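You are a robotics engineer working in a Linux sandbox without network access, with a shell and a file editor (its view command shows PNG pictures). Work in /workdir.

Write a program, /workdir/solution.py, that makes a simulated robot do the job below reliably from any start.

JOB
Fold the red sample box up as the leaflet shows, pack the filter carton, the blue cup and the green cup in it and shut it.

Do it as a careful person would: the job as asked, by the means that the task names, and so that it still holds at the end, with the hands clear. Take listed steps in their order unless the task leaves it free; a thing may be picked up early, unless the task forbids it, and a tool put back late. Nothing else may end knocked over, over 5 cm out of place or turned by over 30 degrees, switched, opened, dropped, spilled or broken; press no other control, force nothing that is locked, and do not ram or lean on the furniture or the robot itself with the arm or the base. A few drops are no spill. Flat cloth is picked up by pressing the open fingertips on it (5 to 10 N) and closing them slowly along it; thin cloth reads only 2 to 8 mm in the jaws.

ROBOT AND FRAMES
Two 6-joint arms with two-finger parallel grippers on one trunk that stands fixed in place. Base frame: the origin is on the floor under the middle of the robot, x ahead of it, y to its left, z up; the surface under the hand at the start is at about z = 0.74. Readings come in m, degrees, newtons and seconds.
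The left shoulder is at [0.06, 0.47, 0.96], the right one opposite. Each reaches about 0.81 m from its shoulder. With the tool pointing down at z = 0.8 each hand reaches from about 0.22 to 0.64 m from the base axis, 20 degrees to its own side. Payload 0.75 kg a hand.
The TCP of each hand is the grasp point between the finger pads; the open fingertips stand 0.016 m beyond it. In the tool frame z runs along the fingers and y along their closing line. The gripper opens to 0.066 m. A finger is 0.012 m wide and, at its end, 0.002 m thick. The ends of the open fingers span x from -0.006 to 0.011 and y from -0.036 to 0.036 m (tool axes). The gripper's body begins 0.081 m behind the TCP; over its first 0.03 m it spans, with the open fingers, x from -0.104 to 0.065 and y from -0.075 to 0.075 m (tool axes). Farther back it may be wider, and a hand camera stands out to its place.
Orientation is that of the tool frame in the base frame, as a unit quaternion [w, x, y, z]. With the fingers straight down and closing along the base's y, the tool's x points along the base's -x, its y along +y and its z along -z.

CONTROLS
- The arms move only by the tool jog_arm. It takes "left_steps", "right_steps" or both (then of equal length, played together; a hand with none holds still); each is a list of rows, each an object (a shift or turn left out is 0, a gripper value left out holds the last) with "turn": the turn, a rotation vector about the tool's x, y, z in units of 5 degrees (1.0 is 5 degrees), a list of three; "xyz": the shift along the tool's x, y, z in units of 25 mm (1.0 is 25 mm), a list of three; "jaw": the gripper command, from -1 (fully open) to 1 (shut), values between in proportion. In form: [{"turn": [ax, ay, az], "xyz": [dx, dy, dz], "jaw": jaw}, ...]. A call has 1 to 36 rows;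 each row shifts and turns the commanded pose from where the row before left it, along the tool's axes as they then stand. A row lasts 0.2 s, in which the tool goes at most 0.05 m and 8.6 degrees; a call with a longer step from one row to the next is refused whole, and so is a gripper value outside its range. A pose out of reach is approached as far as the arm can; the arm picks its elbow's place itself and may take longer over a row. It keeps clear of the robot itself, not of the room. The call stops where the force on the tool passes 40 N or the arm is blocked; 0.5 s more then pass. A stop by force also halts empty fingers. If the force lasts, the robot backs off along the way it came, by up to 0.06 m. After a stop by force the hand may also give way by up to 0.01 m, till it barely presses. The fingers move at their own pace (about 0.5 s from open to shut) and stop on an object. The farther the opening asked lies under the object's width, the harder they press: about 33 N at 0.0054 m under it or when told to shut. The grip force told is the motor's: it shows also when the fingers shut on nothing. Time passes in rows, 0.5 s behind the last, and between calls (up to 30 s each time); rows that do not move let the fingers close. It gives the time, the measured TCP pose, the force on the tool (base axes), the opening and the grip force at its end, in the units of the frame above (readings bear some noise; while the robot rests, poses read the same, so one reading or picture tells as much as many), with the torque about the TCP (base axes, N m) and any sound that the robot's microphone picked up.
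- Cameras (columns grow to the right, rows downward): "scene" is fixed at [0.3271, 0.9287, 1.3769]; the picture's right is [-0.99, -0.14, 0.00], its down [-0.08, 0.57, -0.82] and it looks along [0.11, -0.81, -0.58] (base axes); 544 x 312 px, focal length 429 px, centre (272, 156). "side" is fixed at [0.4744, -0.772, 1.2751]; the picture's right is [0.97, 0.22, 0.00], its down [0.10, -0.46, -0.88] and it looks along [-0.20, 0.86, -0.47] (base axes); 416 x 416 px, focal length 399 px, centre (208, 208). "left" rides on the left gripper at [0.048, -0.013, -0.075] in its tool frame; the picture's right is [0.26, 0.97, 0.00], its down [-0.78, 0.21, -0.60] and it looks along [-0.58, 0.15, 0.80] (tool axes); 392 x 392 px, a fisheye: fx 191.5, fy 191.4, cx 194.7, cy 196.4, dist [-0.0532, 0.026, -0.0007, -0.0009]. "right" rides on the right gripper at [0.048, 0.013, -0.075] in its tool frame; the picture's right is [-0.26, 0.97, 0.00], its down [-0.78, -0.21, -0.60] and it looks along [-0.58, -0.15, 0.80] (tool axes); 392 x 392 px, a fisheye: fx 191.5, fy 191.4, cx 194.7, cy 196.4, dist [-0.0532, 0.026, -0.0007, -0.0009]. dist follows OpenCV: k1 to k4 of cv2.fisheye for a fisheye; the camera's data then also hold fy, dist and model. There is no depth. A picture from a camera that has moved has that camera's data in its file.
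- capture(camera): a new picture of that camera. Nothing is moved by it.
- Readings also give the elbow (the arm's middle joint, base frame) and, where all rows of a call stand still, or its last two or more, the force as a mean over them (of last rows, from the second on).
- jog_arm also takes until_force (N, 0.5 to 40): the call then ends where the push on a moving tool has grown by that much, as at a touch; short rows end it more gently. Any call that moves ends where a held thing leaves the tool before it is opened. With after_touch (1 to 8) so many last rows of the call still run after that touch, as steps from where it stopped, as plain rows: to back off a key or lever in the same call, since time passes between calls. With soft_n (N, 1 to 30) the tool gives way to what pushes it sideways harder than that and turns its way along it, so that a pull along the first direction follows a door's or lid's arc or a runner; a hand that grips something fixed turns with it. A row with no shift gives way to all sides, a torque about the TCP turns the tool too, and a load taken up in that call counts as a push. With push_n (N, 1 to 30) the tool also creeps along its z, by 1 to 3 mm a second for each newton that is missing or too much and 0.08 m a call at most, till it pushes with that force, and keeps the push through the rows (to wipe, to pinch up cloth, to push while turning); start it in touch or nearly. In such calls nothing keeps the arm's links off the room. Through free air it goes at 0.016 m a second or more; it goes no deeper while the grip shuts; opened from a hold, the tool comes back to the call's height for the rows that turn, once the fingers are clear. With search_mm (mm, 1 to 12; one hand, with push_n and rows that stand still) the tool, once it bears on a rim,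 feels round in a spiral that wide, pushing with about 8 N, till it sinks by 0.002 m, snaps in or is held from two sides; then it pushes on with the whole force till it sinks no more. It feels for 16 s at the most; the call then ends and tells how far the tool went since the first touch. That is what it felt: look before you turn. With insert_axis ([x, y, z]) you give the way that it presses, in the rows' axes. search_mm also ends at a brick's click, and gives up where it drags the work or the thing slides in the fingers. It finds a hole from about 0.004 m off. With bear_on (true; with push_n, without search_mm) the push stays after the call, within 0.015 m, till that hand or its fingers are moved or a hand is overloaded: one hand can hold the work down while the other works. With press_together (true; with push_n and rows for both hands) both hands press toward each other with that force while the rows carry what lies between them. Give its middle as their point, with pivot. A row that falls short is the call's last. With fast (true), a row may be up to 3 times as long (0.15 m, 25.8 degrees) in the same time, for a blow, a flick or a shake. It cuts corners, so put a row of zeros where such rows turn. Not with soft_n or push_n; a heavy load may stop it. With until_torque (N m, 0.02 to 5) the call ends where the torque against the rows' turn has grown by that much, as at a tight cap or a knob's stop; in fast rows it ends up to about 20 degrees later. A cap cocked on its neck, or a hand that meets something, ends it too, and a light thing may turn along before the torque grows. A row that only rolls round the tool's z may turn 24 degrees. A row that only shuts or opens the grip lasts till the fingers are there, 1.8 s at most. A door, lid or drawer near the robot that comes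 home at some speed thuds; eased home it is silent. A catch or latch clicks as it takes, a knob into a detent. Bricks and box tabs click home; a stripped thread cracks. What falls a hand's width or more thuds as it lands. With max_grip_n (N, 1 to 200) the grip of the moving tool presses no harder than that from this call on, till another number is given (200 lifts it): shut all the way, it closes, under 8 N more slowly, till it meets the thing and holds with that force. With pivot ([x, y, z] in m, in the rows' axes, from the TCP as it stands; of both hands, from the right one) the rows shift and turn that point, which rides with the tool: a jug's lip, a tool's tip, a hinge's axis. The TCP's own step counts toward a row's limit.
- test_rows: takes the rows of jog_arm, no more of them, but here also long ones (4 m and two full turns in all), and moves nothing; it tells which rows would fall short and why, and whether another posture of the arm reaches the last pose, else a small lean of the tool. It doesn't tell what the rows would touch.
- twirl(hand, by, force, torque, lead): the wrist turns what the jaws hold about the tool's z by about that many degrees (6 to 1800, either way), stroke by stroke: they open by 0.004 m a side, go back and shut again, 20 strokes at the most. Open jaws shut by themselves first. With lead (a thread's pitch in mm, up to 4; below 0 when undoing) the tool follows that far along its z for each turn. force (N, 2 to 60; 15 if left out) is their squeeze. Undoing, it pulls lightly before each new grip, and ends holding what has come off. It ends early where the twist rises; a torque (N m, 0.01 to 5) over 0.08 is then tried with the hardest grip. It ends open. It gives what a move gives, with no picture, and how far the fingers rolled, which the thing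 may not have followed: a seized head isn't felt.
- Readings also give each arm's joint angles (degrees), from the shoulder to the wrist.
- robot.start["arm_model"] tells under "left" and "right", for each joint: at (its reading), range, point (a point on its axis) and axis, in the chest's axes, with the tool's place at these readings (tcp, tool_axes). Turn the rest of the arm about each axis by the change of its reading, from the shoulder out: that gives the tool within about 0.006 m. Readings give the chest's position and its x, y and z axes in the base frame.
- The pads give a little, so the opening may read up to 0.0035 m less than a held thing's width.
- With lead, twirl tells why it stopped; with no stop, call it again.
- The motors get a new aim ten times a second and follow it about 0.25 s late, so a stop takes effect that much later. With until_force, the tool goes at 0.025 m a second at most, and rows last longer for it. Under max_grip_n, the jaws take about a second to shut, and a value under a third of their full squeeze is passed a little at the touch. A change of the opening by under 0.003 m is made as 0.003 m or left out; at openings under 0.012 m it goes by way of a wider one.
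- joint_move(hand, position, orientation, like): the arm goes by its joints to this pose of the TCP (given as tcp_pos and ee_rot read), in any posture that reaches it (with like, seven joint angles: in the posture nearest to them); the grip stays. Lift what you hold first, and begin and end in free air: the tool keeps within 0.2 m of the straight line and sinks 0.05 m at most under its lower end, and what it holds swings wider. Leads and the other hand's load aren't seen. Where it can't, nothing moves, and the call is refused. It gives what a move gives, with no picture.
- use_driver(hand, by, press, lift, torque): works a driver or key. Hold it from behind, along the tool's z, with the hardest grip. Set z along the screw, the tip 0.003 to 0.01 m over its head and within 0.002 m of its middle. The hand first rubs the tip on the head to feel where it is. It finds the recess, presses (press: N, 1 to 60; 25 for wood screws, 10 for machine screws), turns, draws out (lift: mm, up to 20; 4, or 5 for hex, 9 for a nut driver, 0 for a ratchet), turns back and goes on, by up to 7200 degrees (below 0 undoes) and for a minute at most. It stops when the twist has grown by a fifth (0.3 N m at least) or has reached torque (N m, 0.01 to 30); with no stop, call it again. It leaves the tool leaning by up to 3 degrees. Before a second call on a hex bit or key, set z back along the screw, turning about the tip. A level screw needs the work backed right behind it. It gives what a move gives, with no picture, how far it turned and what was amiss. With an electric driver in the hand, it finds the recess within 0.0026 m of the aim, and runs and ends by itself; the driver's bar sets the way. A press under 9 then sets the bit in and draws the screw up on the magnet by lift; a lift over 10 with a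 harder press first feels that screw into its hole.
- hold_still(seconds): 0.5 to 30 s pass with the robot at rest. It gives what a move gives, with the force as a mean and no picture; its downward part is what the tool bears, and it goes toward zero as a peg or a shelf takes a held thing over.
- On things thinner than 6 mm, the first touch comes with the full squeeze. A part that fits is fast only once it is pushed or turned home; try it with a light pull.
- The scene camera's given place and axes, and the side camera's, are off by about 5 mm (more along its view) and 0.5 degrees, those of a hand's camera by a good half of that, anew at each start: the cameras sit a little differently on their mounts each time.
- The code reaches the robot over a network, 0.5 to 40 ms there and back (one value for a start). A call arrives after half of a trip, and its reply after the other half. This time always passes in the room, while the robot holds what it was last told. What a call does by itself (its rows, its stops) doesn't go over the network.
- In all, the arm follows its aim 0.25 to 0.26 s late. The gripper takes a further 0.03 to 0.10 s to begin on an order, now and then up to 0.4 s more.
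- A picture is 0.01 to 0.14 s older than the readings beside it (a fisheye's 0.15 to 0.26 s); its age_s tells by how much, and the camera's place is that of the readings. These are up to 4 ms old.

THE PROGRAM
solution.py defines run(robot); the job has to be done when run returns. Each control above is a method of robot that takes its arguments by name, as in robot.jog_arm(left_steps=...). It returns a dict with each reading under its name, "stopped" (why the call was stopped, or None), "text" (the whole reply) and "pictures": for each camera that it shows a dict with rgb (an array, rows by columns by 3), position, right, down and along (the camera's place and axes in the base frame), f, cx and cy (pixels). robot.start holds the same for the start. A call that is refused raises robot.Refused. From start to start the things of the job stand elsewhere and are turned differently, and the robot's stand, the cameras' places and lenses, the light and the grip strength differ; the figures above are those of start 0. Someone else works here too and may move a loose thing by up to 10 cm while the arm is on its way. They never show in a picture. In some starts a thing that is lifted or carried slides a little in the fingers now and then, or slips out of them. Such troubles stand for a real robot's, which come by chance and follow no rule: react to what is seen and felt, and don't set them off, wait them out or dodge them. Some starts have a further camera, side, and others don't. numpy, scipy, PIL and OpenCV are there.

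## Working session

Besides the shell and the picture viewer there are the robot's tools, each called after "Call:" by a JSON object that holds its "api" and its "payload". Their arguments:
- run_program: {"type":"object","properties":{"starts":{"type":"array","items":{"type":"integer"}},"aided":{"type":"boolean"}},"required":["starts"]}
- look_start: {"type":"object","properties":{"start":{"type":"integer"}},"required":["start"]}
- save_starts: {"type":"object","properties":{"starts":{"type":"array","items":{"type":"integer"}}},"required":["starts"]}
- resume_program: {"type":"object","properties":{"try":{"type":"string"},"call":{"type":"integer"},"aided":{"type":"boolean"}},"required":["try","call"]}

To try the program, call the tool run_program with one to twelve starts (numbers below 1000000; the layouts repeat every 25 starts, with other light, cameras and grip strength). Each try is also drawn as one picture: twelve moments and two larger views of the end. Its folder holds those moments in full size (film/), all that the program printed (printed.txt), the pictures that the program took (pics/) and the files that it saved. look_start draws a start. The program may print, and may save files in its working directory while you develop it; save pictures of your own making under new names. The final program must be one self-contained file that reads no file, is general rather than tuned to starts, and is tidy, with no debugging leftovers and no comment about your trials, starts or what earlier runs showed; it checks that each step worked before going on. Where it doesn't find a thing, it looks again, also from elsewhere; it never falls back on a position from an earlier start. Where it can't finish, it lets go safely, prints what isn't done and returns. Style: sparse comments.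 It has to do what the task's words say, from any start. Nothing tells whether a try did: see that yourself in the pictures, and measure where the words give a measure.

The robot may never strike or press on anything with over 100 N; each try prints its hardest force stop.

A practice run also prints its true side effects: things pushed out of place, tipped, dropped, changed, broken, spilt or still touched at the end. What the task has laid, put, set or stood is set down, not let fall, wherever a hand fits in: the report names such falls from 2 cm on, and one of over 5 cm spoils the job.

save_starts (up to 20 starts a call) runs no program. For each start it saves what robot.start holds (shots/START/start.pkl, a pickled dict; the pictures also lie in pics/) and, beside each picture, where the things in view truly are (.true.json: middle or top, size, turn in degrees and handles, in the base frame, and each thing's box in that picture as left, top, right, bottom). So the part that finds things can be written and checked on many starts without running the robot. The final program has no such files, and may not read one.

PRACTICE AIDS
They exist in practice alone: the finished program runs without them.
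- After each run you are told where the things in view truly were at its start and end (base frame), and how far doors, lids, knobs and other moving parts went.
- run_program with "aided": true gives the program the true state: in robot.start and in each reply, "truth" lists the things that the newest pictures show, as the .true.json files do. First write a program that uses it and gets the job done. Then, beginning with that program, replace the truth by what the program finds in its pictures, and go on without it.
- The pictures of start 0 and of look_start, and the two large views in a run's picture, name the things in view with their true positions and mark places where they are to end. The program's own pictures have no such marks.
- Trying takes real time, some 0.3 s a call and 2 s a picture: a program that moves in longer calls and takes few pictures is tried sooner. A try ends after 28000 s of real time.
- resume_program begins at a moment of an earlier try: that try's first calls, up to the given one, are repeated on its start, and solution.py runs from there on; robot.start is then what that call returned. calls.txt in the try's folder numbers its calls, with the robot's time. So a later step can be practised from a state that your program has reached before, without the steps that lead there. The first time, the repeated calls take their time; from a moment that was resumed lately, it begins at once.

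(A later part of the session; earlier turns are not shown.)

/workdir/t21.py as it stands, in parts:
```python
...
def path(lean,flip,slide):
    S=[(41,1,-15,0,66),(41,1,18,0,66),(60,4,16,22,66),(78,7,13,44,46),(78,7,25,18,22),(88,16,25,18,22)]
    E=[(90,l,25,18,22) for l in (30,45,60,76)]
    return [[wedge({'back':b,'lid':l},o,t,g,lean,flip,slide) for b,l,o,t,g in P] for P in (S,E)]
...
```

Call:
{"api": "run_program", "payload": {"starts": [101,106,112,116,117,120,121,122,123,124], "aided": false}}

```text
start 101: the program ran to its end; ended at 1676 s after 1014 calls; force stops 2, the hardest at 53 N; side effects: none; picture: runs/098_start101/film.png
truly, at the start (base frame, m): red sample box middle [0.368, -0.151, 0.741], turned -58.0 degrees; filter carton middle [0.369, 0.101, 0.755], turned -177.0 degrees; red sample box inside top [0.369, -0.15, 0.743], turned -58.0 degrees; blue cup middle [0.601, -0.297, 0.756], turned -9.0 degrees; green cup middle [0.466, -0.361, 0.754], turned -52.0 degrees; red sample box left side middle [0.307, -0.052, 0.741], turned to 0.0 degrees (shut 90.0, open 0.0); red sample box left back ear middle [0.382, -0.006, 0.741], turned to 0.0 degrees (shut 90.0, open 0.0); red sample box left front ear middle [0.23, -0.099, 0.741], turned to -0.0 degrees (shut 90.0, open 0.0); red sample box front wall middle [0.292, -0.198, 0.741], turned to -0.0 degrees (shut 90.0, open 0.0); red sample box back wall middle [0.443, -0.105, 0.741], turned to -0.0 degrees (shut 90.0, open 0.0); red sample box left lid wing middle [0.462, 0.03, 0.741], turned to 0.0 degrees (shut 90.0, open 0.0); red sample box wall top middle [0.268, -0.212, 0.741], turned to -0.0 degrees (shut 90.0, open 0.0); red sample box inner wall middle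 [0.245, -0.227, 0.741], turned to -0.0 degrees (shut 90.0, open 0.0); red sample box right front ear middle [0.352, -0.297, 0.741], turned to -0.0 degrees (shut 90.0, open 0.0); red sample box lid middle [0.514, -0.061, 0.741], turned to -0.0 degrees (shut 90.0, open 0.0); red sample box right side middle [0.429, -0.25, 0.741], turned to 0.0 degrees (shut 90.0, open 0.0)
truly, at the end (base frame, m): red sample box middle [0.406, -0.093, 0.742], turned -118.0 degrees; filter carton middle [0.337, 0.301, 0.755], turned 180.0 degrees; red sample box inside top [0.408, -0.094, 0.743], turned -118.0 degrees; blue cup middle [0.406, -0.509, 0.756], turned 13.0 degrees; green cup middle [0.318, -0.489, 0.754], turned -61.0 degrees; red sample box right side middle [0.361, -0.177, 0.766], turned to 79.6 degrees (shut 90.0, open 0.0); red sample box right front ear middle [0.32, -0.122, 0.771], turned to 86.5 degrees (shut 90.0, open 0.0); red sample box right back ear middle [0.429, -0.183, 0.771], turned to 85.0 degrees (shut 90.0, open 0.0); red sample box inner wall middle [0.326, -0.049, 0.81], turned to 34.5 degrees (shut 90.0, open 0.0); red sample box right lid wing middle [0.511, -0.268, 0.742], turned to 0.9 degrees (shut 90.0, open 0.0); red sample box wall top middle [0.322, -0.047, 0.783], turned to 17.2 degrees (shut 90.0, open 0.0); red sample box front wall middle [0.336, -0.055, 0.761], turned to 51.5 degrees (shut 90.0, open 0.0); red sample box back wall middle [0.485, -0.135, 0.742], turned to -0.0 degrees (shut 90.0, open 0.0); red sample box lid middle [0.558, -0.174, 0.741], turned to 0.0 degrees (shut 90.0, open 0.0); red sample box left front ear middle [0.383, 0.004, 0.775], turned to 78.0 degrees (shut 90.0, open 0.0); red sample box left back ear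 middle [0.498, -0.057, 0.774], turned to 83.4 degrees (shut 90.0, open 0.0)
truly, parts that move: red sample box left side turns from 90 (shut) to 0 (open) degrees: 0 at the start, 0 to 142.1 on the way, 68.3 at the end; red sample box left back ear turns from 90 (shut) to 0 (open) degrees: 0 at the start, -16.5 to 143.6 on the way, 83.4 at the end; red sample box left front ear turns from 90 (shut) to 0 (open) degrees: -0 at the start, -16.6 to 146.3 on the way, 78 at the end; red sample box front wall turns from 90 (shut) to 0 (open) degrees: -0 at the start, -0 to 91 on the way, 51.5 at the end; red sample box back wall turns from 90 (shut) to 0 (open) degrees: -0 at the start, -1.8 to 2.1 on the way, -0 at the end; red sample box left lid wing turns from 90 (shut) to 0 (open) degrees: 0 at the start, 0 to 1.5 on the way, 1.4 at the end; red sample box wall top turns from 90 (shut) to 0 (open) degrees: -0 at the start, -1.3 to 97.6 on the way, 17.2 at the end; red sample box inner wall turns from 90 (shut) to 0 (open) degrees: -0 at the start, -0.1 to 97.3 on the way, 34.5 at the end
Gave up (the tabs did not click). Not done: lock the front wall; raise the back wall; fold the wings; fold the flap; pack the filter carton; pack the blue cup; pack the green cup; shut the lid

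start 106: the program ran to its end; ended at 1311 s after 855 calls; force stops 0; side effects: none; picture: runs/098_start106/film.png
truly, at the start (base frame, m): red sample box middle [0.328, -0.009, 0.741], turned -84.0 degrees; filter carton middle [0.422, 0.2, 0.755], turned 144.0 degrees; red sample box inside top [0.329, -0.009, 0.743], turned -84.0 degrees; blue cup middle [0.359, -0.197, 0.756], turned 110.0 degrees; green cup middle [0.5, -0.237, 0.754], turned 164.0 degrees; red sample box left side middle [0.315, 0.107, 0.741], turned to 0.0 degrees (shut 90.0, open 0.0); red sample box left back ear middle [0.403, 0.116, 0.741], turned to 0.0 degrees (shut 90.0, open 0.0); red sample box right side middle [0.34, -0.124, 0.741], turned to 0.0 degrees (shut 90.0, open 0.0); red sample box left front ear middle [0.226, 0.097, 0.741], turned to -0.0 degrees (shut 90.0, open 0.0); red sample box back wall middle [0.416, 0.001, 0.741], turned to -0.0 degrees (shut 90.0, open 0.0); red sample box right back ear middle [0.428, -0.115, 0.741], turned to 0.0 degrees (shut 90.0, open 0.0); red sample box right front ear middle [0.251, -0.134, 0.741], turned to -0.0 degrees (shut 90.0, open 0.0); red sample box front wall middle [0.239, -0.018, 0.741], turned to -0.0 degrees (shut 90.0, open 0.0); red sample box left lid wing middle [0.49, 0.115, 0.741], turned to 0.0 degrees (shut 90.0, open 0.0); red sample box wall top middle [0.212, -0.021, 0.741], turned to -0.0 degrees (shut 90.0, open 0.0); red sample box lid middle [0.499, 0.01, 0.741], turned to -0.0 degrees (shut 90.0, open 0.0)
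truly, at the end (base frame, m): red sample box right lid wing middle [0.36, -0.132, 0.774], turned to 87.7 degrees (shut 90.0, open 0.0); red sample box right side middle [0.355, -0.134, 0.766], turned to 89.3 degrees (shut 90.0, open 0.0); red sample box right back ear middle [0.421, -0.139, 0.766], turned to 89.4 degrees (shut 90.0, open 0.0); red sample box lid middle [0.406, -0.057, 0.792], turned to 91.0 degrees (shut 90.0, open 0.0); red sample box wall top middle [0.346, -0.024, 0.791], turned to 88.2 degrees (shut 90.0, open 0.0); red sample box back wall middle [0.456, -0.085, 0.766], turned to 87.3 degrees (shut 90.0, open 0.0); red sample box lid flap middle [0.353, -0.028, 0.774], turned to 88.4 degrees (shut 90.0, open 0.0); red sample box inner wall middle [0.349, -0.025, 0.767], turned to 91.0 degrees (shut 90.0, open 0.0); red sample box front wall middle [0.343, -0.022, 0.766], turned to 89.4 degrees (shut 90.0, open 0.0); red sample box left side middle [0.444, 0.027, 0.766], turned to 89.3 degrees (shut 90.0, open 0.0)
truly, parts that move: red sample box left side turns from 90 (shut) to 0 (open) degrees: 0 at the start, 0 to 141.8 on the way, 89.3 at the end; red sample box left back ear turns from 90 (shut) to 0 (open) degrees: 0 at the start, -15.2 to 144.9 on the way, 89.6 at the end; red sample box right side turns from 90 (shut) to 0 (open) degrees: 0 at the start, 0 to 142.1 on the way, 89.3 at the end; red sample box left front ear turns from 90 (shut) to 0 (open) degrees: -0 at the start, -15.3 to 146.2 on the way, 89.6 at the end; red sample box back wall turns from 90 (shut) to 0 (open) degrees: -0 at the start, -1.4 to 90.5 on the way, 87.3 at the end; red sample box right back ear turns from 90 (shut) to 0 (open) degrees: 0 at the start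, -16.4 to 145.3 on the way, 89.4 at the end; red sample box right front ear turns from 90 (shut) to 0 (open) degrees: -0 at the start, -16.4 to 145.9 on the way, 89.6 at the end; red sample box front wall turns from 90 (shut) to 0 (open) degrees: -0 at the start, -0 to 91.2 on the way, 89.4 at the end
The box is folded, packed and shut.

start 112: the program ran to its end; ended at 1307 s after 853 calls; force stops 0; side effects: none; picture: runs/098_start112/film.png
truly, at the start (base frame, m): red sample box middle [0.273, -0.142, 0.741], turned -73.0 degrees; filter carton middle [0.328, 0.147, 0.755], turned -89.0 degrees; red sample box inside top [0.274, -0.141, 0.743], turned -73.0 degrees; blue cup middle [0.498, -0.306, 0.756], turned -31.0 degrees; green cup middle [0.382, -0.339, 0.754], turned 172.0 degrees; red sample box left back ear middle [0.324, -0.005, 0.741], turned to 0.0 degrees (shut 90.0, open 0.0); red sample box left lid wing middle [0.41, 0.009, 0.741], turned to 0.0 degrees (shut 90.0, open 0.0); red sample box left side middle [0.239, -0.03, 0.741], turned to 0.0 degrees (shut 90.0, open 0.0); red sample box back wall middle [0.358, -0.116, 0.741], turned to -0.0 degrees (shut 90.0, open 0.0); red sample box lid middle [0.438, -0.092, 0.741], turned to -0.0 degrees (shut 90.0, open 0.0); red sample box lid flap middle [0.513, -0.07, 0.741], turned to 0.0 degrees (shut 90.0, open 0.0); red sample box right back ear middle [0.39, -0.227, 0.741], turned to 0.0 degrees (shut 90.0, open 0.0); red sample box left front ear middle [0.153, -0.056, 0.741], turned to -0.0 degrees (shut 90.0, open 0.0); red sample box right side middle [0.306, -0.253, 0.741], turned to 0.0 degrees (shut 90.0, open 0.0); red sample box right lid wing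 middle [0.47, -0.192, 0.741], turned to 0.0 degrees (shut 90.0, open 0.0); red sample box front wall middle [0.188, -0.167, 0.741], turned to -0.0 degrees (shut 90.0, open 0.0)
truly, at the end (base frame, m): red sample box right side middle [0.34, -0.128, 0.766], turned to 89.5 degrees (shut 90.0, open 0.0); red sample box lid middle [0.396, -0.055, 0.788], turned to 92.4 degrees (shut 90.0, open 0.0); red sample box back wall middle [0.444, -0.088, 0.766], turned to 90.3 degrees (shut 90.0, open 0.0); red sample box wall top middle [0.341, -0.017, 0.791], turned to 88.9 degrees (shut 90.0, open 0.0); red sample box inner wall middle [0.345, -0.02, 0.767], turned to 90.3 degrees (shut 90.0, open 0.0); red sample box front wall middle [0.339, -0.016, 0.766], turned to 89.4 degrees (shut 90.0, open 0.0); red sample box left side middle [0.444, 0.024, 0.766], turned to 89.5 degrees (shut 90.0, open 0.0); box leaflet middle [0.691, 0.246, 0.873], turned -87.0 degrees
truly, parts that move: red sample box left back ear turns from 90 (shut) to 0 (open) degrees: 0 at the start, -13.4 to 145.9 on the way, 89.7 at the end; red sample box left lid wing turns from 90 (shut) to 0 (open) degrees: 0 at the start, 0 to 143.1 on the way, 87.8 at the end; red sample box left side turns from 90 (shut) to 0 (open) degrees: 0 at the start, 0 to 141 on the way, 89.5 at the end; red sample box back wall turns from 90 (shut) to 0 (open) degrees: -0 at the start, -0.8 to 90.5 on the way, 90.3 at the end; red sample box lid turns from 90 (shut) to 0 (open) degrees: -0 at the start, -0.2 to 92.4 on the way, 92.4 at the end; red sample box lid flap turns from 90 (shut) to 0 (open) degrees: 0 at the start, -2.8 to 131.4 on the way, 87.8 at the end; red sample box right back ear turns from 90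 (shut) to 0 (open) degrees: 0 at the start, -16 to 145.1 on the way, 89.8 at the end; red sample box left front ear turns from 90 (shut) to 0 (open) degrees: -0 at the start, -13.4 to 146.1 on the way, 89.6 at the end
The box is folded, packed and shut.

start 116: the program ran to its end; ended at 1362 s after 883 calls; force stops 0; side effects: none; picture: runs/098_start116/film.png
truly, at the start (base frame, m): red sample box middle [0.33, -0.122, 0.741], turned -81.0 degrees; filter carton middle [0.444, 0.082, 0.755], turned -11.0 degrees; red sample box inside top [0.332, -0.122, 0.743], turned -81.0 degrees; blue cup middle [0.31, -0.314, 0.756], turned 90.0 degrees; green cup middle [0.435, -0.364, 0.754], turned 155.0 degrees; red sample box left back ear middle [0.398, 0.007, 0.741], turned to 0.0 degrees (shut 90.0, open 0.0); red sample box left side middle [0.311, -0.007, 0.741], turned to 0.0 degrees (shut 90.0, open 0.0); red sample box left lid wing middle [0.486, 0.01, 0.741], turned to 0.0 degrees (shut 90.0, open 0.0); red sample box left front ear middle [0.223, -0.022, 0.741], turned to -0.0 degrees (shut 90.0, open 0.0); red sample box back wall middle [0.418, -0.107, 0.741], turned to -0.0 degrees (shut 90.0, open 0.0); red sample box lid middle [0.5, -0.094, 0.741], turned to -0.0 degrees (shut 90.0, open 0.0); red sample box front wall middle [0.243, -0.136, 0.741], turned to -0.0 degrees (shut 90.0, open 0.0); red sample box wall top middle [0.215, -0.141, 0.741], turned to -0.0 degrees (shut 90.0, open 0.0); red sample box right side middle [0.349, -0.236, 0.741], turned to 0.0 degrees (shut 90.0, open 0.0); red sample box right front ear middle [0.26, -0.251, 0.741], turned to -0.0 degrees (shut 90.0, open 0.0); red sample box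 inner wall middle [0.188, -0.145, 0.741], turned to -0.0 degrees (shut 90.0, open 0.0)
truly, at the end (base frame, m): red sample box right side middle [0.346, -0.134, 0.766], turned to 89.5 degrees (shut 90.0, open 0.0); red sample box lid middle [0.404, -0.063, 0.788], turned to 92.5 degrees (shut 90.0, open 0.0); red sample box back wall middle [0.452, -0.098, 0.766], turned to 90.3 degrees (shut 90.0, open 0.0); red sample box wall top middle [0.351, -0.024, 0.791], turned to 88.4 degrees (shut 90.0, open 0.0); red sample box inner wall middle [0.354, -0.026, 0.767], turned to 90.8 degrees (shut 90.0, open 0.0); red sample box front wall middle [0.348, -0.022, 0.766], turned to 89.4 degrees (shut 90.0, open 0.0); red sample box left side middle [0.454, 0.014, 0.766], turned to 89.5 degrees (shut 90.0, open 0.0)
truly, parts that move: red sample box left back ear turns from 90 (shut) to 0 (open) degrees: 0 at the start, -16 to 145.5 on the way, 89.6 at the end; red sample box left side turns from 90 (shut) to 0 (open) degrees: 0 at the start, -0.1 to 142 on the way, 89.5 at the end; red sample box left lid wing turns from 90 (shut) to 0 (open) degrees: 0 at the start, 0 to 141.7 on the way, 87.8 at the end; red sample box left front ear turns from 90 (shut) to 0 (open) degrees: -0 at the start, -16.1 to 145.5 on the way, 89.6 at the end; red sample box back wall turns from 90 (shut) to 0 (open) degrees: -0 at the start, -1.6 to 90.5 on the way, 90.3 at the end; red sample box lid turns from 90 (shut) to 0 (open) degrees: -0 at the start, -0.3 to 92.5 on the way, 92.5 at the end; red sample box front wall turns from 90 (shut) to 0 (open) degrees: -0 at the start, -0 to 90.9 on the way, 89.4 at the end; red sample box wall top turns from 90 (shut) to 0 (open) degrees: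 -0 at the start, -0.1 to 97.5 on the way, 88.4 at the end
The box is folded, packed and shut.

start 117: the program ran to its end; ended at 1336 s after 872 calls; force stops 0; side effects: none; picture: runs/098_start117/film.png
truly, at the start (base frame, m): red sample box middle [0.287, -0.014, 0.741], turned -127.0 degrees; filter carton middle [0.304, 0.258, 0.755], turned 11.0 degrees; red sample box inside top [0.288, -0.015, 0.743], turned -127.0 degrees; blue cup middle [0.313, -0.257, 0.756], turned 82.0 degrees; green cup middle [0.386, -0.293, 0.754], turned -172.0 degrees; red sample box right lid wing middle [0.363, -0.204, 0.741], turned to 0.0 degrees (shut 90.0, open 0.0); red sample box lid flap middle [0.487, -0.166, 0.741], turned to 0.0 degrees (shut 90.0, open 0.0); red sample box left side middle [0.357, 0.078, 0.741], turned to 0.0 degrees (shut 90.0, open 0.0); red sample box lid middle [0.424, -0.118, 0.741], turned to -0.0 degrees (shut 90.0, open 0.0); red sample box left front ear middle [0.286, 0.133, 0.741], turned to -0.0 degrees (shut 90.0, open 0.0); red sample box right back ear middle [0.287, -0.16, 0.741], turned to 0.0 degrees (shut 90.0, open 0.0); red sample box left back ear middle [0.428, 0.025, 0.741], turned to 0.0 degrees (shut 90.0, open 0.0); red sample box front wall middle [0.216, 0.04, 0.741], turned to -0.0 degrees (shut 90.0, open 0.0); red sample box back wall middle [0.358, -0.068, 0.741], turned to -0.0 degrees (shut 90.0, open 0.0); red sample box wall top middle [0.194, 0.056, 0.741], turned to -0.0 degrees (shut 90.0, open 0.0); red sample box inner wall middle [0.172, 0.073, 0.741], turned to -0.0 degrees (shut 90.0, open 0.0)
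truly, at the end (base frame, m): red sample box right lid wing middle [0.337, -0.119, 0.771], turned to 87.8 degrees (shut 90.0, open 0.0); red sample box right side middle [0.333, -0.121, 0.766], turned to 89.3 degrees (shut 90.0, open 0.0); red sample box lid middle [0.392, -0.051, 0.789], turned to 91.4 degrees (shut 90.0, open 0.0); red sample box back wall middle [0.439, -0.086, 0.766], turned to 90.0 degrees (shut 90.0, open 0.0); red sample box wall top middle [0.34, -0.011, 0.791], turned to 88.3 degrees (shut 90.0, open 0.0); red sample box inner wall middle [0.343, -0.013, 0.767], turned to 90.9 degrees (shut 90.0, open 0.0); red sample box front wall middle [0.337, -0.009, 0.766], turned to 89.4 degrees (shut 90.0, open 0.0); red sample box left side middle [0.444, 0.026, 0.766], turned to 89.3 degrees (shut 90.0, open 0.0); box leaflet middle [0.671, 0.343, 0.873], turned -96.0 degrees
truly, parts that move: red sample box right lid wing turns from 90 (shut) to 0 (open) degrees: 0 at the start, -0.5 to 145.2 on the way, 87.8 at the end; red sample box lid flap turns from 90 (shut) to 0 (open) degrees: 0 at the start, -2.5 to 137.2 on the way, 88.8 at the end; red sample box left side turns from 90 (shut) to 0 (open) degrees: 0 at the start, 0 to 141.5 on the way, 89.3 at the end; red sample box lid turns from 90 (shut) to 0 (open) degrees: -0 at the start, -0.1 to 91.4 on the way, 91.4 at the end; red sample box left front ear turns from 90 (shut) to 0 (open) degrees: -0 at the start, -14.4 to 146.6 on the way, 89.6 at the end; red sample box right back ear turns from 90 (shut) to 0 (open) degrees: 0 at the start, -13.9 to 145.2 on the way, 89.6 at the end; red sample box left back ear turns from 90 (shut) to 0 (open) degrees: 0 at the start, -14.4 to 145.4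 on the way, 90 at the end; red sample box front wall turns from 90 (shut) to 0 (open) degrees: -0 at the start, -0 to 91.3 on the way, 89.4 at the end
The box is folded, packed and shut.

start 120: the program ran to its end; ended at 1349 s after 885 calls; force stops 0; side effects: none; picture: runs/098_start120/film.png
truly, at the start (base frame, m): red sample box middle [0.36, -0.182, 0.741], turned -84.0 degrees; filter carton middle [0.322, 0.118, 0.755], turned 49.0 degrees; red sample box inside top [0.361, -0.181, 0.743], turned -84.0 degrees; blue cup middle [0.516, -0.387, 0.756], turned 167.0 degrees; green cup middle [0.605, -0.32, 0.754], turned -73.0 degrees; red sample box left front ear middle [0.258, -0.075, 0.741], turned to -0.0 degrees (shut 90.0, open 0.0); red sample box left side middle [0.348, -0.066, 0.741], turned to 0.0 degrees (shut 90.0, open 0.0); red sample box right side middle [0.372, -0.297, 0.741], turned to 0.0 degrees (shut 90.0, open 0.0); red sample box left back ear middle [0.436, -0.057, 0.741], turned to 0.0 degrees (shut 90.0, open 0.0); red sample box right front ear middle [0.282, -0.306, 0.741], turned to -0.0 degrees (shut 90.0, open 0.0); red sample box right back ear middle [0.459, -0.288, 0.741], turned to 0.0 degrees (shut 90.0, open 0.0); red sample box front wall middle [0.271, -0.191, 0.741], turned to -0.0 degrees (shut 90.0, open 0.0); red sample box wall top middle [0.244, -0.194, 0.741], turned to -0.0 degrees (shut 90.0, open 0.0); red sample box inner wall middle [0.216, -0.196, 0.741], turned to -0.0 degrees (shut 90.0, open 0.0); red sample box back wall middle [0.448, -0.172, 0.741], turned to -0.0 degrees (shut 90.0, open 0.0); red sample box right lid wing middle [0.545, -0.268, 0.741], turned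 to 0.0 degrees (shut 90.0, open 0.0)
truly, at the end (base frame, m): red sample box right lid wing middle [0.356, -0.138, 0.773], turned to 87.8 degrees (shut 90.0, open 0.0); red sample box right side middle [0.35, -0.14, 0.766], turned to 89.5 degrees (shut 90.0, open 0.0); red sample box lid middle [0.402, -0.064, 0.791], turned to 92.2 degrees (shut 90.0, open 0.0); red sample box wall top middle [0.343, -0.03, 0.791], turned to 87.5 degrees (shut 90.0, open 0.0); red sample box back wall middle [0.452, -0.093, 0.766], turned to 87.4 degrees (shut 90.0, open 0.0); red sample box lid flap middle [0.35, -0.034, 0.771], turned to 87.4 degrees (shut 90.0, open 0.0); red sample box inner wall middle [0.346, -0.031, 0.767], turned to 91.6 degrees (shut 90.0, open 0.0); red sample box front wall middle [0.34, -0.028, 0.766], turned to 89.4 degrees (shut 90.0, open 0.0); red sample box left side middle [0.442, 0.019, 0.766], turned to 89.5 degrees (shut 90.0, open 0.0)
truly, parts that move: red sample box left front ear turns from 90 (shut) to 0 (open) degrees: -0 at the start, -11.4 to 145.8 on the way, 89.6 at the end; red sample box left side turns from 90 (shut) to 0 (open) degrees: 0 at the start, -0.1 to 140 on the way, 89.5 at the end; red sample box right side turns from 90 (shut) to 0 (open) degrees: 0 at the start, 0 to 144.5 on the way, 89.5 at the end; red sample box left back ear turns from 90 (shut) to 0 (open) degrees: 0 at the start, -11.3 to 147.3 on the way, 89.6 at the end; red sample box right front ear turns from 90 (shut) to 0 (open) degrees: -0 at the start, -23.2 to 145.7 on the way, 89.6 at the end; red sample box right back ear turns from 90 (shut) to 0 (open) degrees: 0 at the start, -23.1 to 144.4 on the way, 89.4 at the end; red sample box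 front wall turns from 90 (shut) to 0 (open) degrees: -0 at the start, -0 to 90.7 on the way, 89.4 at the end; red sample box wall top turns from 90 (shut) to 0 (open) degrees: -0 at the start, -0.1 to 97.6 on the way, 87.5 at the end
The box is folded, packed and shut.

start 121: the program ran to its end; ended at 1343 s after 888 calls; force stops 0; side effects: none; picture: runs/098_start121/film.png
truly, at the start (base frame, m): red sample box middle [0.315, -0.042, 0.741], turned -102.0 degrees; filter carton middle [0.462, 0.177, 0.755], turned -165.0 degrees; red sample box inside top [0.317, -0.042, 0.743], turned -102.0 degrees; blue cup middle [0.356, -0.38, 0.756], turned -104.0 degrees; green cup middle [0.329, -0.262, 0.754], turned 55.0 degrees; red sample box left side middle [0.34, 0.072, 0.741], turned to 0.0 degrees (shut 90.0, open 0.0); red sample box left back ear middle [0.426, 0.053, 0.741], turned to 0.0 degrees (shut 90.0, open 0.0); red sample box left front ear middle [0.252, 0.091, 0.741], turned to -0.0 degrees (shut 90.0, open 0.0); red sample box back wall middle [0.402, -0.06, 0.741], turned to -0.0 degrees (shut 90.0, open 0.0); red sample box front wall middle [0.228, -0.023, 0.741], turned to -0.0 degrees (shut 90.0, open 0.0); red sample box wall top middle [0.201, -0.017, 0.741], turned to -0.0 degrees (shut 90.0, open 0.0); red sample box left lid wing middle [0.508, 0.024, 0.741], turned to 0.0 degrees (shut 90.0, open 0.0); red sample box right back ear middle [0.377, -0.174, 0.741], turned to 0.0 degrees (shut 90.0, open 0.0); red sample box inner wall middle [0.174, -0.011, 0.741], turned to -0.0 degrees (shut 90.0, open 0.0); red sample box lid middle [0.483, -0.078, 0.741], turned to -0.0 degrees (shut 90.0, open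 0.0); red sample box right side middle [0.291, -0.155, 0.741], turned to 0.0 degrees (shut 90.0, open 0.0)
truly, at the end (base frame, m): red sample box right side middle [0.346, -0.129, 0.766], turned to 89.4 degrees (shut 90.0, open 0.0); red sample box lid middle [0.402, -0.056, 0.789], turned to 92.5 degrees (shut 90.0, open 0.0); red sample box back wall middle [0.451, -0.089, 0.766], turned to 89.0 degrees (shut 90.0, open 0.0); red sample box wall top middle [0.346, -0.019, 0.791], turned to 88.2 degrees (shut 90.0, open 0.0); red sample box inner wall middle [0.349, -0.021, 0.767], turned to 91.0 degrees (shut 90.0, open 0.0); red sample box front wall middle [0.344, -0.017, 0.766], turned to 89.4 degrees (shut 90.0, open 0.0); red sample box left side middle [0.448, 0.023, 0.766], turned to 89.4 degrees (shut 90.0, open 0.0)
truly, parts that move: red sample box left side turns from 90 (shut) to 0 (open) degrees: 0 at the start, 0 to 142.5 on the way, 89.4 at the end; red sample box left back ear turns from 90 (shut) to 0 (open) degrees: 0 at the start, -17.8 to 144.3 on the way, 89.5 at the end; red sample box left front ear turns from 90 (shut) to 0 (open) degrees: -0 at the start, -17.9 to 146.6 on the way, 89.6 at the end; red sample box back wall turns from 90 (shut) to 0 (open) degrees: -0 at the start, -1.8 to 90.5 on the way, 89 at the end; red sample box front wall turns from 90 (shut) to 0 (open) degrees: -0 at the start, -0 to 90.8 on the way, 89.4 at the end; red sample box wall top turns from 90 (shut) to 0 (open) degrees: -0 at the start, -0.1 to 97.6 on the way, 88.2 at the end; red sample box left lid wing turns from 90 (shut) to 0 (open) degrees: 0 at the start, 0 to 144.3 on the way, 87.8 at the end; red sample box right back ear turns from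 90 (shut) to 0 (open) degrees: 0 at the start, -18.6 to 145.1 on the way, 89.5 at the end
The box is folded, packed and shut.

start 122: the program ran to its end; ended at 1316 s after 847 calls; force stops 0; side effects: none; picture: runs/098_start122/film.png
truly, at the start (base frame, m): red sample box middle [0.339, -0.098, 0.741], turned -90.0 degrees; filter carton middle [0.328, 0.159, 0.755], turned -128.0 degrees; red sample box inside top [0.341, -0.098, 0.743], turned -90.0 degrees; blue cup middle [0.342, -0.376, 0.756], turned 53.0 degrees; green cup middle [0.468, -0.37, 0.754], turned -125.0 degrees; red sample box right back ear middle [0.427, -0.214, 0.741], turned to 0.0 degrees (shut 90.0, open 0.0); red sample box left front ear middle [0.25, 0.019, 0.741], turned to -0.0 degrees (shut 90.0, open 0.0); red sample box right side middle [0.338, -0.214, 0.741], turned to 0.0 degrees (shut 90.0, open 0.0); red sample box left side middle [0.34, 0.018, 0.741], turned to 0.0 degrees (shut 90.0, open 0.0); red sample box front wall middle [0.251, -0.097, 0.741], turned to -0.0 degrees (shut 90.0, open 0.0); red sample box right lid wing middle [0.514, -0.204, 0.741], turned to 0.0 degrees (shut 90.0, open 0.0); red sample box wall top middle [0.223, -0.097, 0.741], turned to -0.0 degrees (shut 90.0, open 0.0); red sample box left back ear middle [0.428, 0.018, 0.741], turned to 0.0 degrees (shut 90.0, open 0.0); red sample box inner wall middle [0.195, -0.097, 0.741], turned to -0.0 degrees (shut 90.0, open 0.0); red sample box right front ear middle [0.249, -0.213, 0.741], turned to -0.0 degrees (shut 90.0, open 0.0); red sample box back wall middle [0.428, -0.098, 0.741], turned to -0.0 degrees (shut 90.0, open 0.0)
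truly, at the end (base frame, m): red sample box right lid wing middle [0.351, -0.126, 0.773], turned to 87.8 degrees (shut 90.0, open 0.0); red sample box right side middle [0.346, -0.126, 0.766], turned to 89.6 degrees (shut 90.0, open 0.0); red sample box lid middle [0.406, -0.057, 0.791], turned to 92.1 degrees (shut 90.0, open 0.0); red sample box back wall middle [0.453, -0.092, 0.766], turned to 87.3 degrees (shut 90.0, open 0.0); red sample box wall top middle [0.352, -0.016, 0.791], turned to 87.5 degrees (shut 90.0, open 0.0); red sample box lid flap middle [0.359, -0.021, 0.772], turned to 87.5 degrees (shut 90.0, open 0.0); red sample box inner wall middle [0.355, -0.019, 0.767], turned to 91.7 degrees (shut 90.0, open 0.0); red sample box front wall middle [0.349, -0.014, 0.766], turned to 89.4 degrees (shut 90.0, open 0.0); red sample box left side middle [0.456, 0.02, 0.766], turned to 89.6 degrees (shut 90.0, open 0.0); box leaflet middle [0.659, 0.271, 0.873], turned -77.0 degrees
truly, parts that move: red sample box right back ear turns from 90 (shut) to 0 (open) degrees: 0 at the start, -16.4 to 145.1 on the way, 89.4 at the end; red sample box left front ear turns from 90 (shut) to 0 (open) degrees: -0 at the start, -16.3 to 145.9 on the way, 89.6 at the end; red sample box right side turns from 90 (shut) to 0 (open) degrees: 0 at the start, 0 to 142.1 on the way, 89.6 at the end; red sample box left side turns from 90 (shut) to 0 (open) degrees: 0 at the start, 0 to 142 on the way, 89.6 at the end; red sample box front wall turns from 90 (shut) to 0 (open) degrees: -0 at the start, -0 to 91.2 on the way, 89.4 at the end; red sample box right lid wing turns from 90 (shut) to 0 (open) degrees: 0 at the start, -0.2 to 144.8 on the way, 87.8 at the end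; red sample box wall top turns from 90 (shut) to 0 (open) degrees: -0 at the start, -0.1 to 97.5 on the way, 87.5 at the end; red sample box left back ear turns from 90 (shut) to 0 (open) degrees: 0 at the start, -16.3 to 145.5 on the way, 89.8 at the end
The box is folded, packed and shut.

start 123: the program ran to its end; ended at 1350 s after 880 calls; force stops 0; side effects: none; picture: runs/098_start123/film.png
truly, at the start (base frame, m): red sample box middle [0.265, -0.105, 0.741], turned -111.0 degrees; filter carton middle [0.406, 0.081, 0.755], turned 71.0 degrees; red sample box inside top [0.267, -0.105, 0.743], turned -111.0 degrees; blue cup middle [0.296, -0.317, 0.756], turned 157.0 degrees; green cup middle [0.335, -0.436, 0.754], turned -98.0 degrees; red sample box left side middle [0.308, 0.004, 0.741], turned to 0.0 degrees (shut 90.0, open 0.0); red sample box left front ear middle [0.224, 0.036, 0.741], turned to -0.0 degrees (shut 90.0, open 0.0); red sample box left back ear middle [0.39, -0.029, 0.741], turned to 0.0 degrees (shut 90.0, open 0.0); red sample box front wall middle [0.183, -0.072, 0.741], turned to -0.0 degrees (shut 90.0, open 0.0); red sample box back wall middle [0.348, -0.137, 0.741], turned to -0.0 degrees (shut 90.0, open 0.0); red sample box wall top middle [0.157, -0.062, 0.741], turned to -0.0 degrees (shut 90.0, open 0.0); red sample box inner wall middle [0.131, -0.052, 0.741], turned to -0.0 degrees (shut 90.0, open 0.0); red sample box right lid wing middle [0.39, -0.266, 0.741], turned to 0.0 degrees (shut 90.0, open 0.0); red sample box left lid wing middle [0.467, -0.071, 0.741], turned to 0.0 degrees (shut 90.0, open 0.0); red sample box right back ear middle [0.305, -0.245, 0.741], turned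 to 0.0 degrees (shut 90.0, open 0.0); red sample box right side middle [0.223, -0.213, 0.741], turned to 0.0 degrees (shut 90.0, open 0.0)
truly, at the end (base frame, m): red sample box right lid wing middle [0.343, -0.129, 0.773], turned to 87.8 degrees (shut 90.0, open 0.0); red sample box right side middle [0.338, -0.129, 0.766], turned to 89.6 degrees (shut 90.0, open 0.0); red sample box lid middle [0.399, -0.061, 0.791], turned to 92.1 degrees (shut 90.0, open 0.0); red sample box back wall middle [0.445, -0.096, 0.766], turned to 87.4 degrees (shut 90.0, open 0.0); red sample box wall top middle [0.345, -0.019, 0.791], turned to 88.2 degrees (shut 90.0, open 0.0); red sample box lid flap middle [0.352, -0.025, 0.771], turned to 87.4 degrees (shut 90.0, open 0.0); red sample box inner wall middle [0.348, -0.022, 0.767], turned to 91.0 degrees (shut 90.0, open 0.0); red sample box front wall middle [0.342, -0.017, 0.766], turned to 89.4 degrees (shut 90.0, open 0.0); red sample box left side middle [0.449, 0.016, 0.766], turned to 89.6 degrees (shut 90.0, open 0.0); box leaflet middle [0.7, 0.229, 0.873], turned -105.0 degrees
truly, parts that move: red sample box left side turns from 90 (shut) to 0 (open) degrees: 0 at the start, 0 to 141.8 on the way, 89.6 at the end; red sample box left front ear turns from 90 (shut) to 0 (open) degrees: -0 at the start, -15 to 145 on the way, 89.6 at the end; red sample box left back ear turns from 90 (shut) to 0 (open) degrees: 0 at the start, -15 to 144.8 on the way, 89.6 at the end; red sample box front wall turns from 90 (shut) to 0 (open) degrees: -0 at the start, -0 to 91.4 on the way, 89.4 at the end; red sample box back wall turns from 90 (shut) to 0 (open) degrees: -0 at the start, -1.4 to 90.5 on the way, 87.4 at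 the end; red sample box wall top turns from 90 (shut) to 0 (open) degrees: -0 at the start, -0.1 to 97.5 on the way, 88.2 at the end; red sample box inner wall turns from 90 (shut) to 0 (open) degrees: -0 at the start, -0.1 to 110 on the way, 91 at the end; red sample box right lid wing turns from 90 (shut) to 0 (open) degrees: 0 at the start, 0 to 144.2 on the way, 87.8 at the end
The box is folded, packed and shut.

start 124: the program ran to its end; ended at 1659 s after 1033 calls; force stops 3, the hardest at 40 N; side effects: none; picture: runs/098_start124/film.png
truly, at the start (base frame, m): red sample box middle [0.334, 0.014, 0.741], turned -59.0 degrees; filter carton middle [0.351, 0.271, 0.755], turned -73.0 degrees; red sample box inside top [0.335, 0.015, 0.743], turned -59.0 degrees; blue cup middle [0.395, -0.209, 0.756], turned -104.0 degrees; green cup middle [0.611, -0.217, 0.754], turned -123.0 degrees; red sample box left back ear middle [0.35, 0.158, 0.741], turned to 0.0 degrees (shut 90.0, open 0.0); red sample box left lid wing middle [0.43, 0.194, 0.741], turned to 0.0 degrees (shut 90.0, open 0.0); red sample box back wall middle [0.41, 0.059, 0.741], turned to -0.0 degrees (shut 90.0, open 0.0); red sample box lid middle [0.482, 0.102, 0.741], turned to -0.0 degrees (shut 90.0, open 0.0); red sample box left side middle [0.274, 0.113, 0.741], turned to 0.0 degrees (shut 90.0, open 0.0); red sample box right front ear middle [0.316, -0.132, 0.741], turned to -0.0 degrees (shut 90.0, open 0.0); red sample box lid flap middle [0.55, 0.143, 0.741], turned to 0.0 degrees (shut 90.0, open 0.0); red sample box right side middle [0.394, -0.086, 0.741], turned to 0.0 degrees (shut 90.0, open 0.0); red sample box front wall middle [0.258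, -0.032, 0.741], turned to -0.0 degrees (shut 90.0, open 0.0); red sample box wall top middle [0.234, -0.046, 0.741], turned to -0.0 degrees (shut 90.0, open 0.0); red sample box inner wall middle [0.21, -0.06, 0.741], turned to -0.0 degrees (shut 90.0, open 0.0)
truly, at the end (base frame, m): red sample box right lid wing middle [0.359, -0.137, 0.774], turned to 87.7 degrees (shut 90.0, open 0.0); red sample box right side middle [0.354, -0.138, 0.766], turned to 89.3 degrees (shut 90.0, open 0.0); red sample box lid middle [0.408, -0.064, 0.792], turned to 91.3 degrees (shut 90.0, open 0.0); red sample box back wall middle [0.457, -0.095, 0.766], turned to 87.3 degrees (shut 90.0, open 0.0); red sample box wall top middle [0.35, -0.028, 0.791], turned to 87.7 degrees (shut 90.0, open 0.0); red sample box lid flap middle [0.357, -0.033, 0.773], turned to 88.1 degrees (shut 90.0, open 0.0); red sample box inner wall middle [0.353, -0.03, 0.767], turned to 91.5 degrees (shut 90.0, open 0.0); red sample box front wall middle [0.347, -0.026, 0.766], turned to 89.4 degrees (shut 90.0, open 0.0); red sample box left side middle [0.45, 0.018, 0.766], turned to 89.3 degrees (shut 90.0, open 0.0)
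truly, parts that move: red sample box left back ear turns from 90 (shut) to 0 (open) degrees: 0 at the start, -10.4 to 146.4 on the way, 89.5 at the end; red sample box left lid wing turns from 90 (shut) to 0 (open) degrees: 0 at the start, 0 to 143.4 on the way, 87.5 at the end; red sample box back wall turns from 90 (shut) to 0 (open) degrees: -0 at the start, -1.3 to 90.5 on the way, 87.3 at the end; red sample box lid turns from 90 (shut) to 0 (open) degrees: -0 at the start, -0.5 to 91.5 on the way, 91.3 at the end; red sample box left side turns from 90 (shut) to 0 (open) degrees: 0 at the start, 0 to 139.6 on the way, 89.3 at the end; red sample box right front ear turns from 90 (shut) to 0 (open) degrees: -0 at the start, -17.6 to 145.5 on the way, 89.6 at the end; red sample box lid flap turns from 90 (shut) to 0 (open) degrees: 0 at the start, -2.5 to 129.2 on the way, 88.1 at the end; red sample box right side turns from 90 (shut) to 0 (open) degrees: 0 at the start, -0.1 to 142.4 on the way, 89.3 at the end
The box is folded, packed and shut.
```

```bash
cd /workdir; ./D 098; python3 - <<'EOF'
import glob,os
for s,lo,hi in ((101,560,1100),(124,150,900)):
    d=f'/workdir/runs/098_start{s}'
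    t=[(int(c[0]),float(c[1])) for c in (l.split() for l in open(d+'/calls.txt')) if c[-1]=='capture']
    pics=[p for p in sorted(glob.glob(d+'/pics/*.png'),key=lambda f:int(os.path.basename(f).split('_')[0])) if not os.path.basename(p).startswith('000_')]
    print(s,sorted({os.path.basename(p).split('_')[1] for p in pics}),' '.join(f"{n}@{tt:.0f}:{os.path.basename(p).split('_')[0]}" for (n,tt),p in zip(t,pics) if lo<tt<hi and 'scene' in p))
EOF
```

```text
098_start101 ? ['139@202.9', '140@203.6', '144@212.0', '145@212.7', '572@885.4', '573@886.1', '577@894.0', '664@1057.4', '668@1062.4', '746@1207.7', '750@1215.4', '861@1401.0', '862@1401.8', '866@1406.8', '981@1599.9', '982@1600.6', '986@1605.3', '1010@1670.9', '1014@1675.5']
098_start106 across 1.7 up 60 []
098_start112 across 0.7 up 57 []
098_start116 across -0.0 up 61 ['855@1307.7']
098_start117 across 1.8 up 57 []
098_start120 across 1.9 up 60 []
098_start121 across 2.6 up 58 ['867@1305.0']
098_start122 across 1.9 up 59 []
098_start123 across -0.8 up 56 []
098_start124 across 1.1 up 58 ['112@181.6', '116@190.4', '117@191.1', '302@447.9', '306@456.4', '352@543.3', '356@551.7', '402@645.0', '406@653.7', '1025@1638.8']
101 ['left.png', 'right.png', 'scene.png', 'side.png'] 381@561:410 390@576:419 398@586:427 412@620:442 419@630:449 427@641:457 442@675:473 449@689:480 457@698:488 470@732:501 477@742:508 485@753:516 498@786:529 505@799:536 516@810:547 522@815:553 534@829:565 541@835:572 549@851:580 579@895:610 594@931:625 600@961:631 657@1044:689 670@1063:702
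124 ['left.png', 'right.png', 'scene.png', 'side.png'] 96@158:114 105@173:124 119@192:139 134@218:156 143@231:166 152@242:175 159@255:183 186@291:212 193@297:219 217@331:245 224@337:252 247@365:276 254@373:283 262@382:291 275@411:305 282@423:312 308@458:339 323@491:355 330@516:362 358@553:391 373@587:407 380@613:414 408@655:443 423@689:458 430@712:465 454@746:489 461@760:496 470@770:505 483@798:518 490@816:525 507@832:542 516@845:551 526@857:561 539@889:574 546@900:581
```

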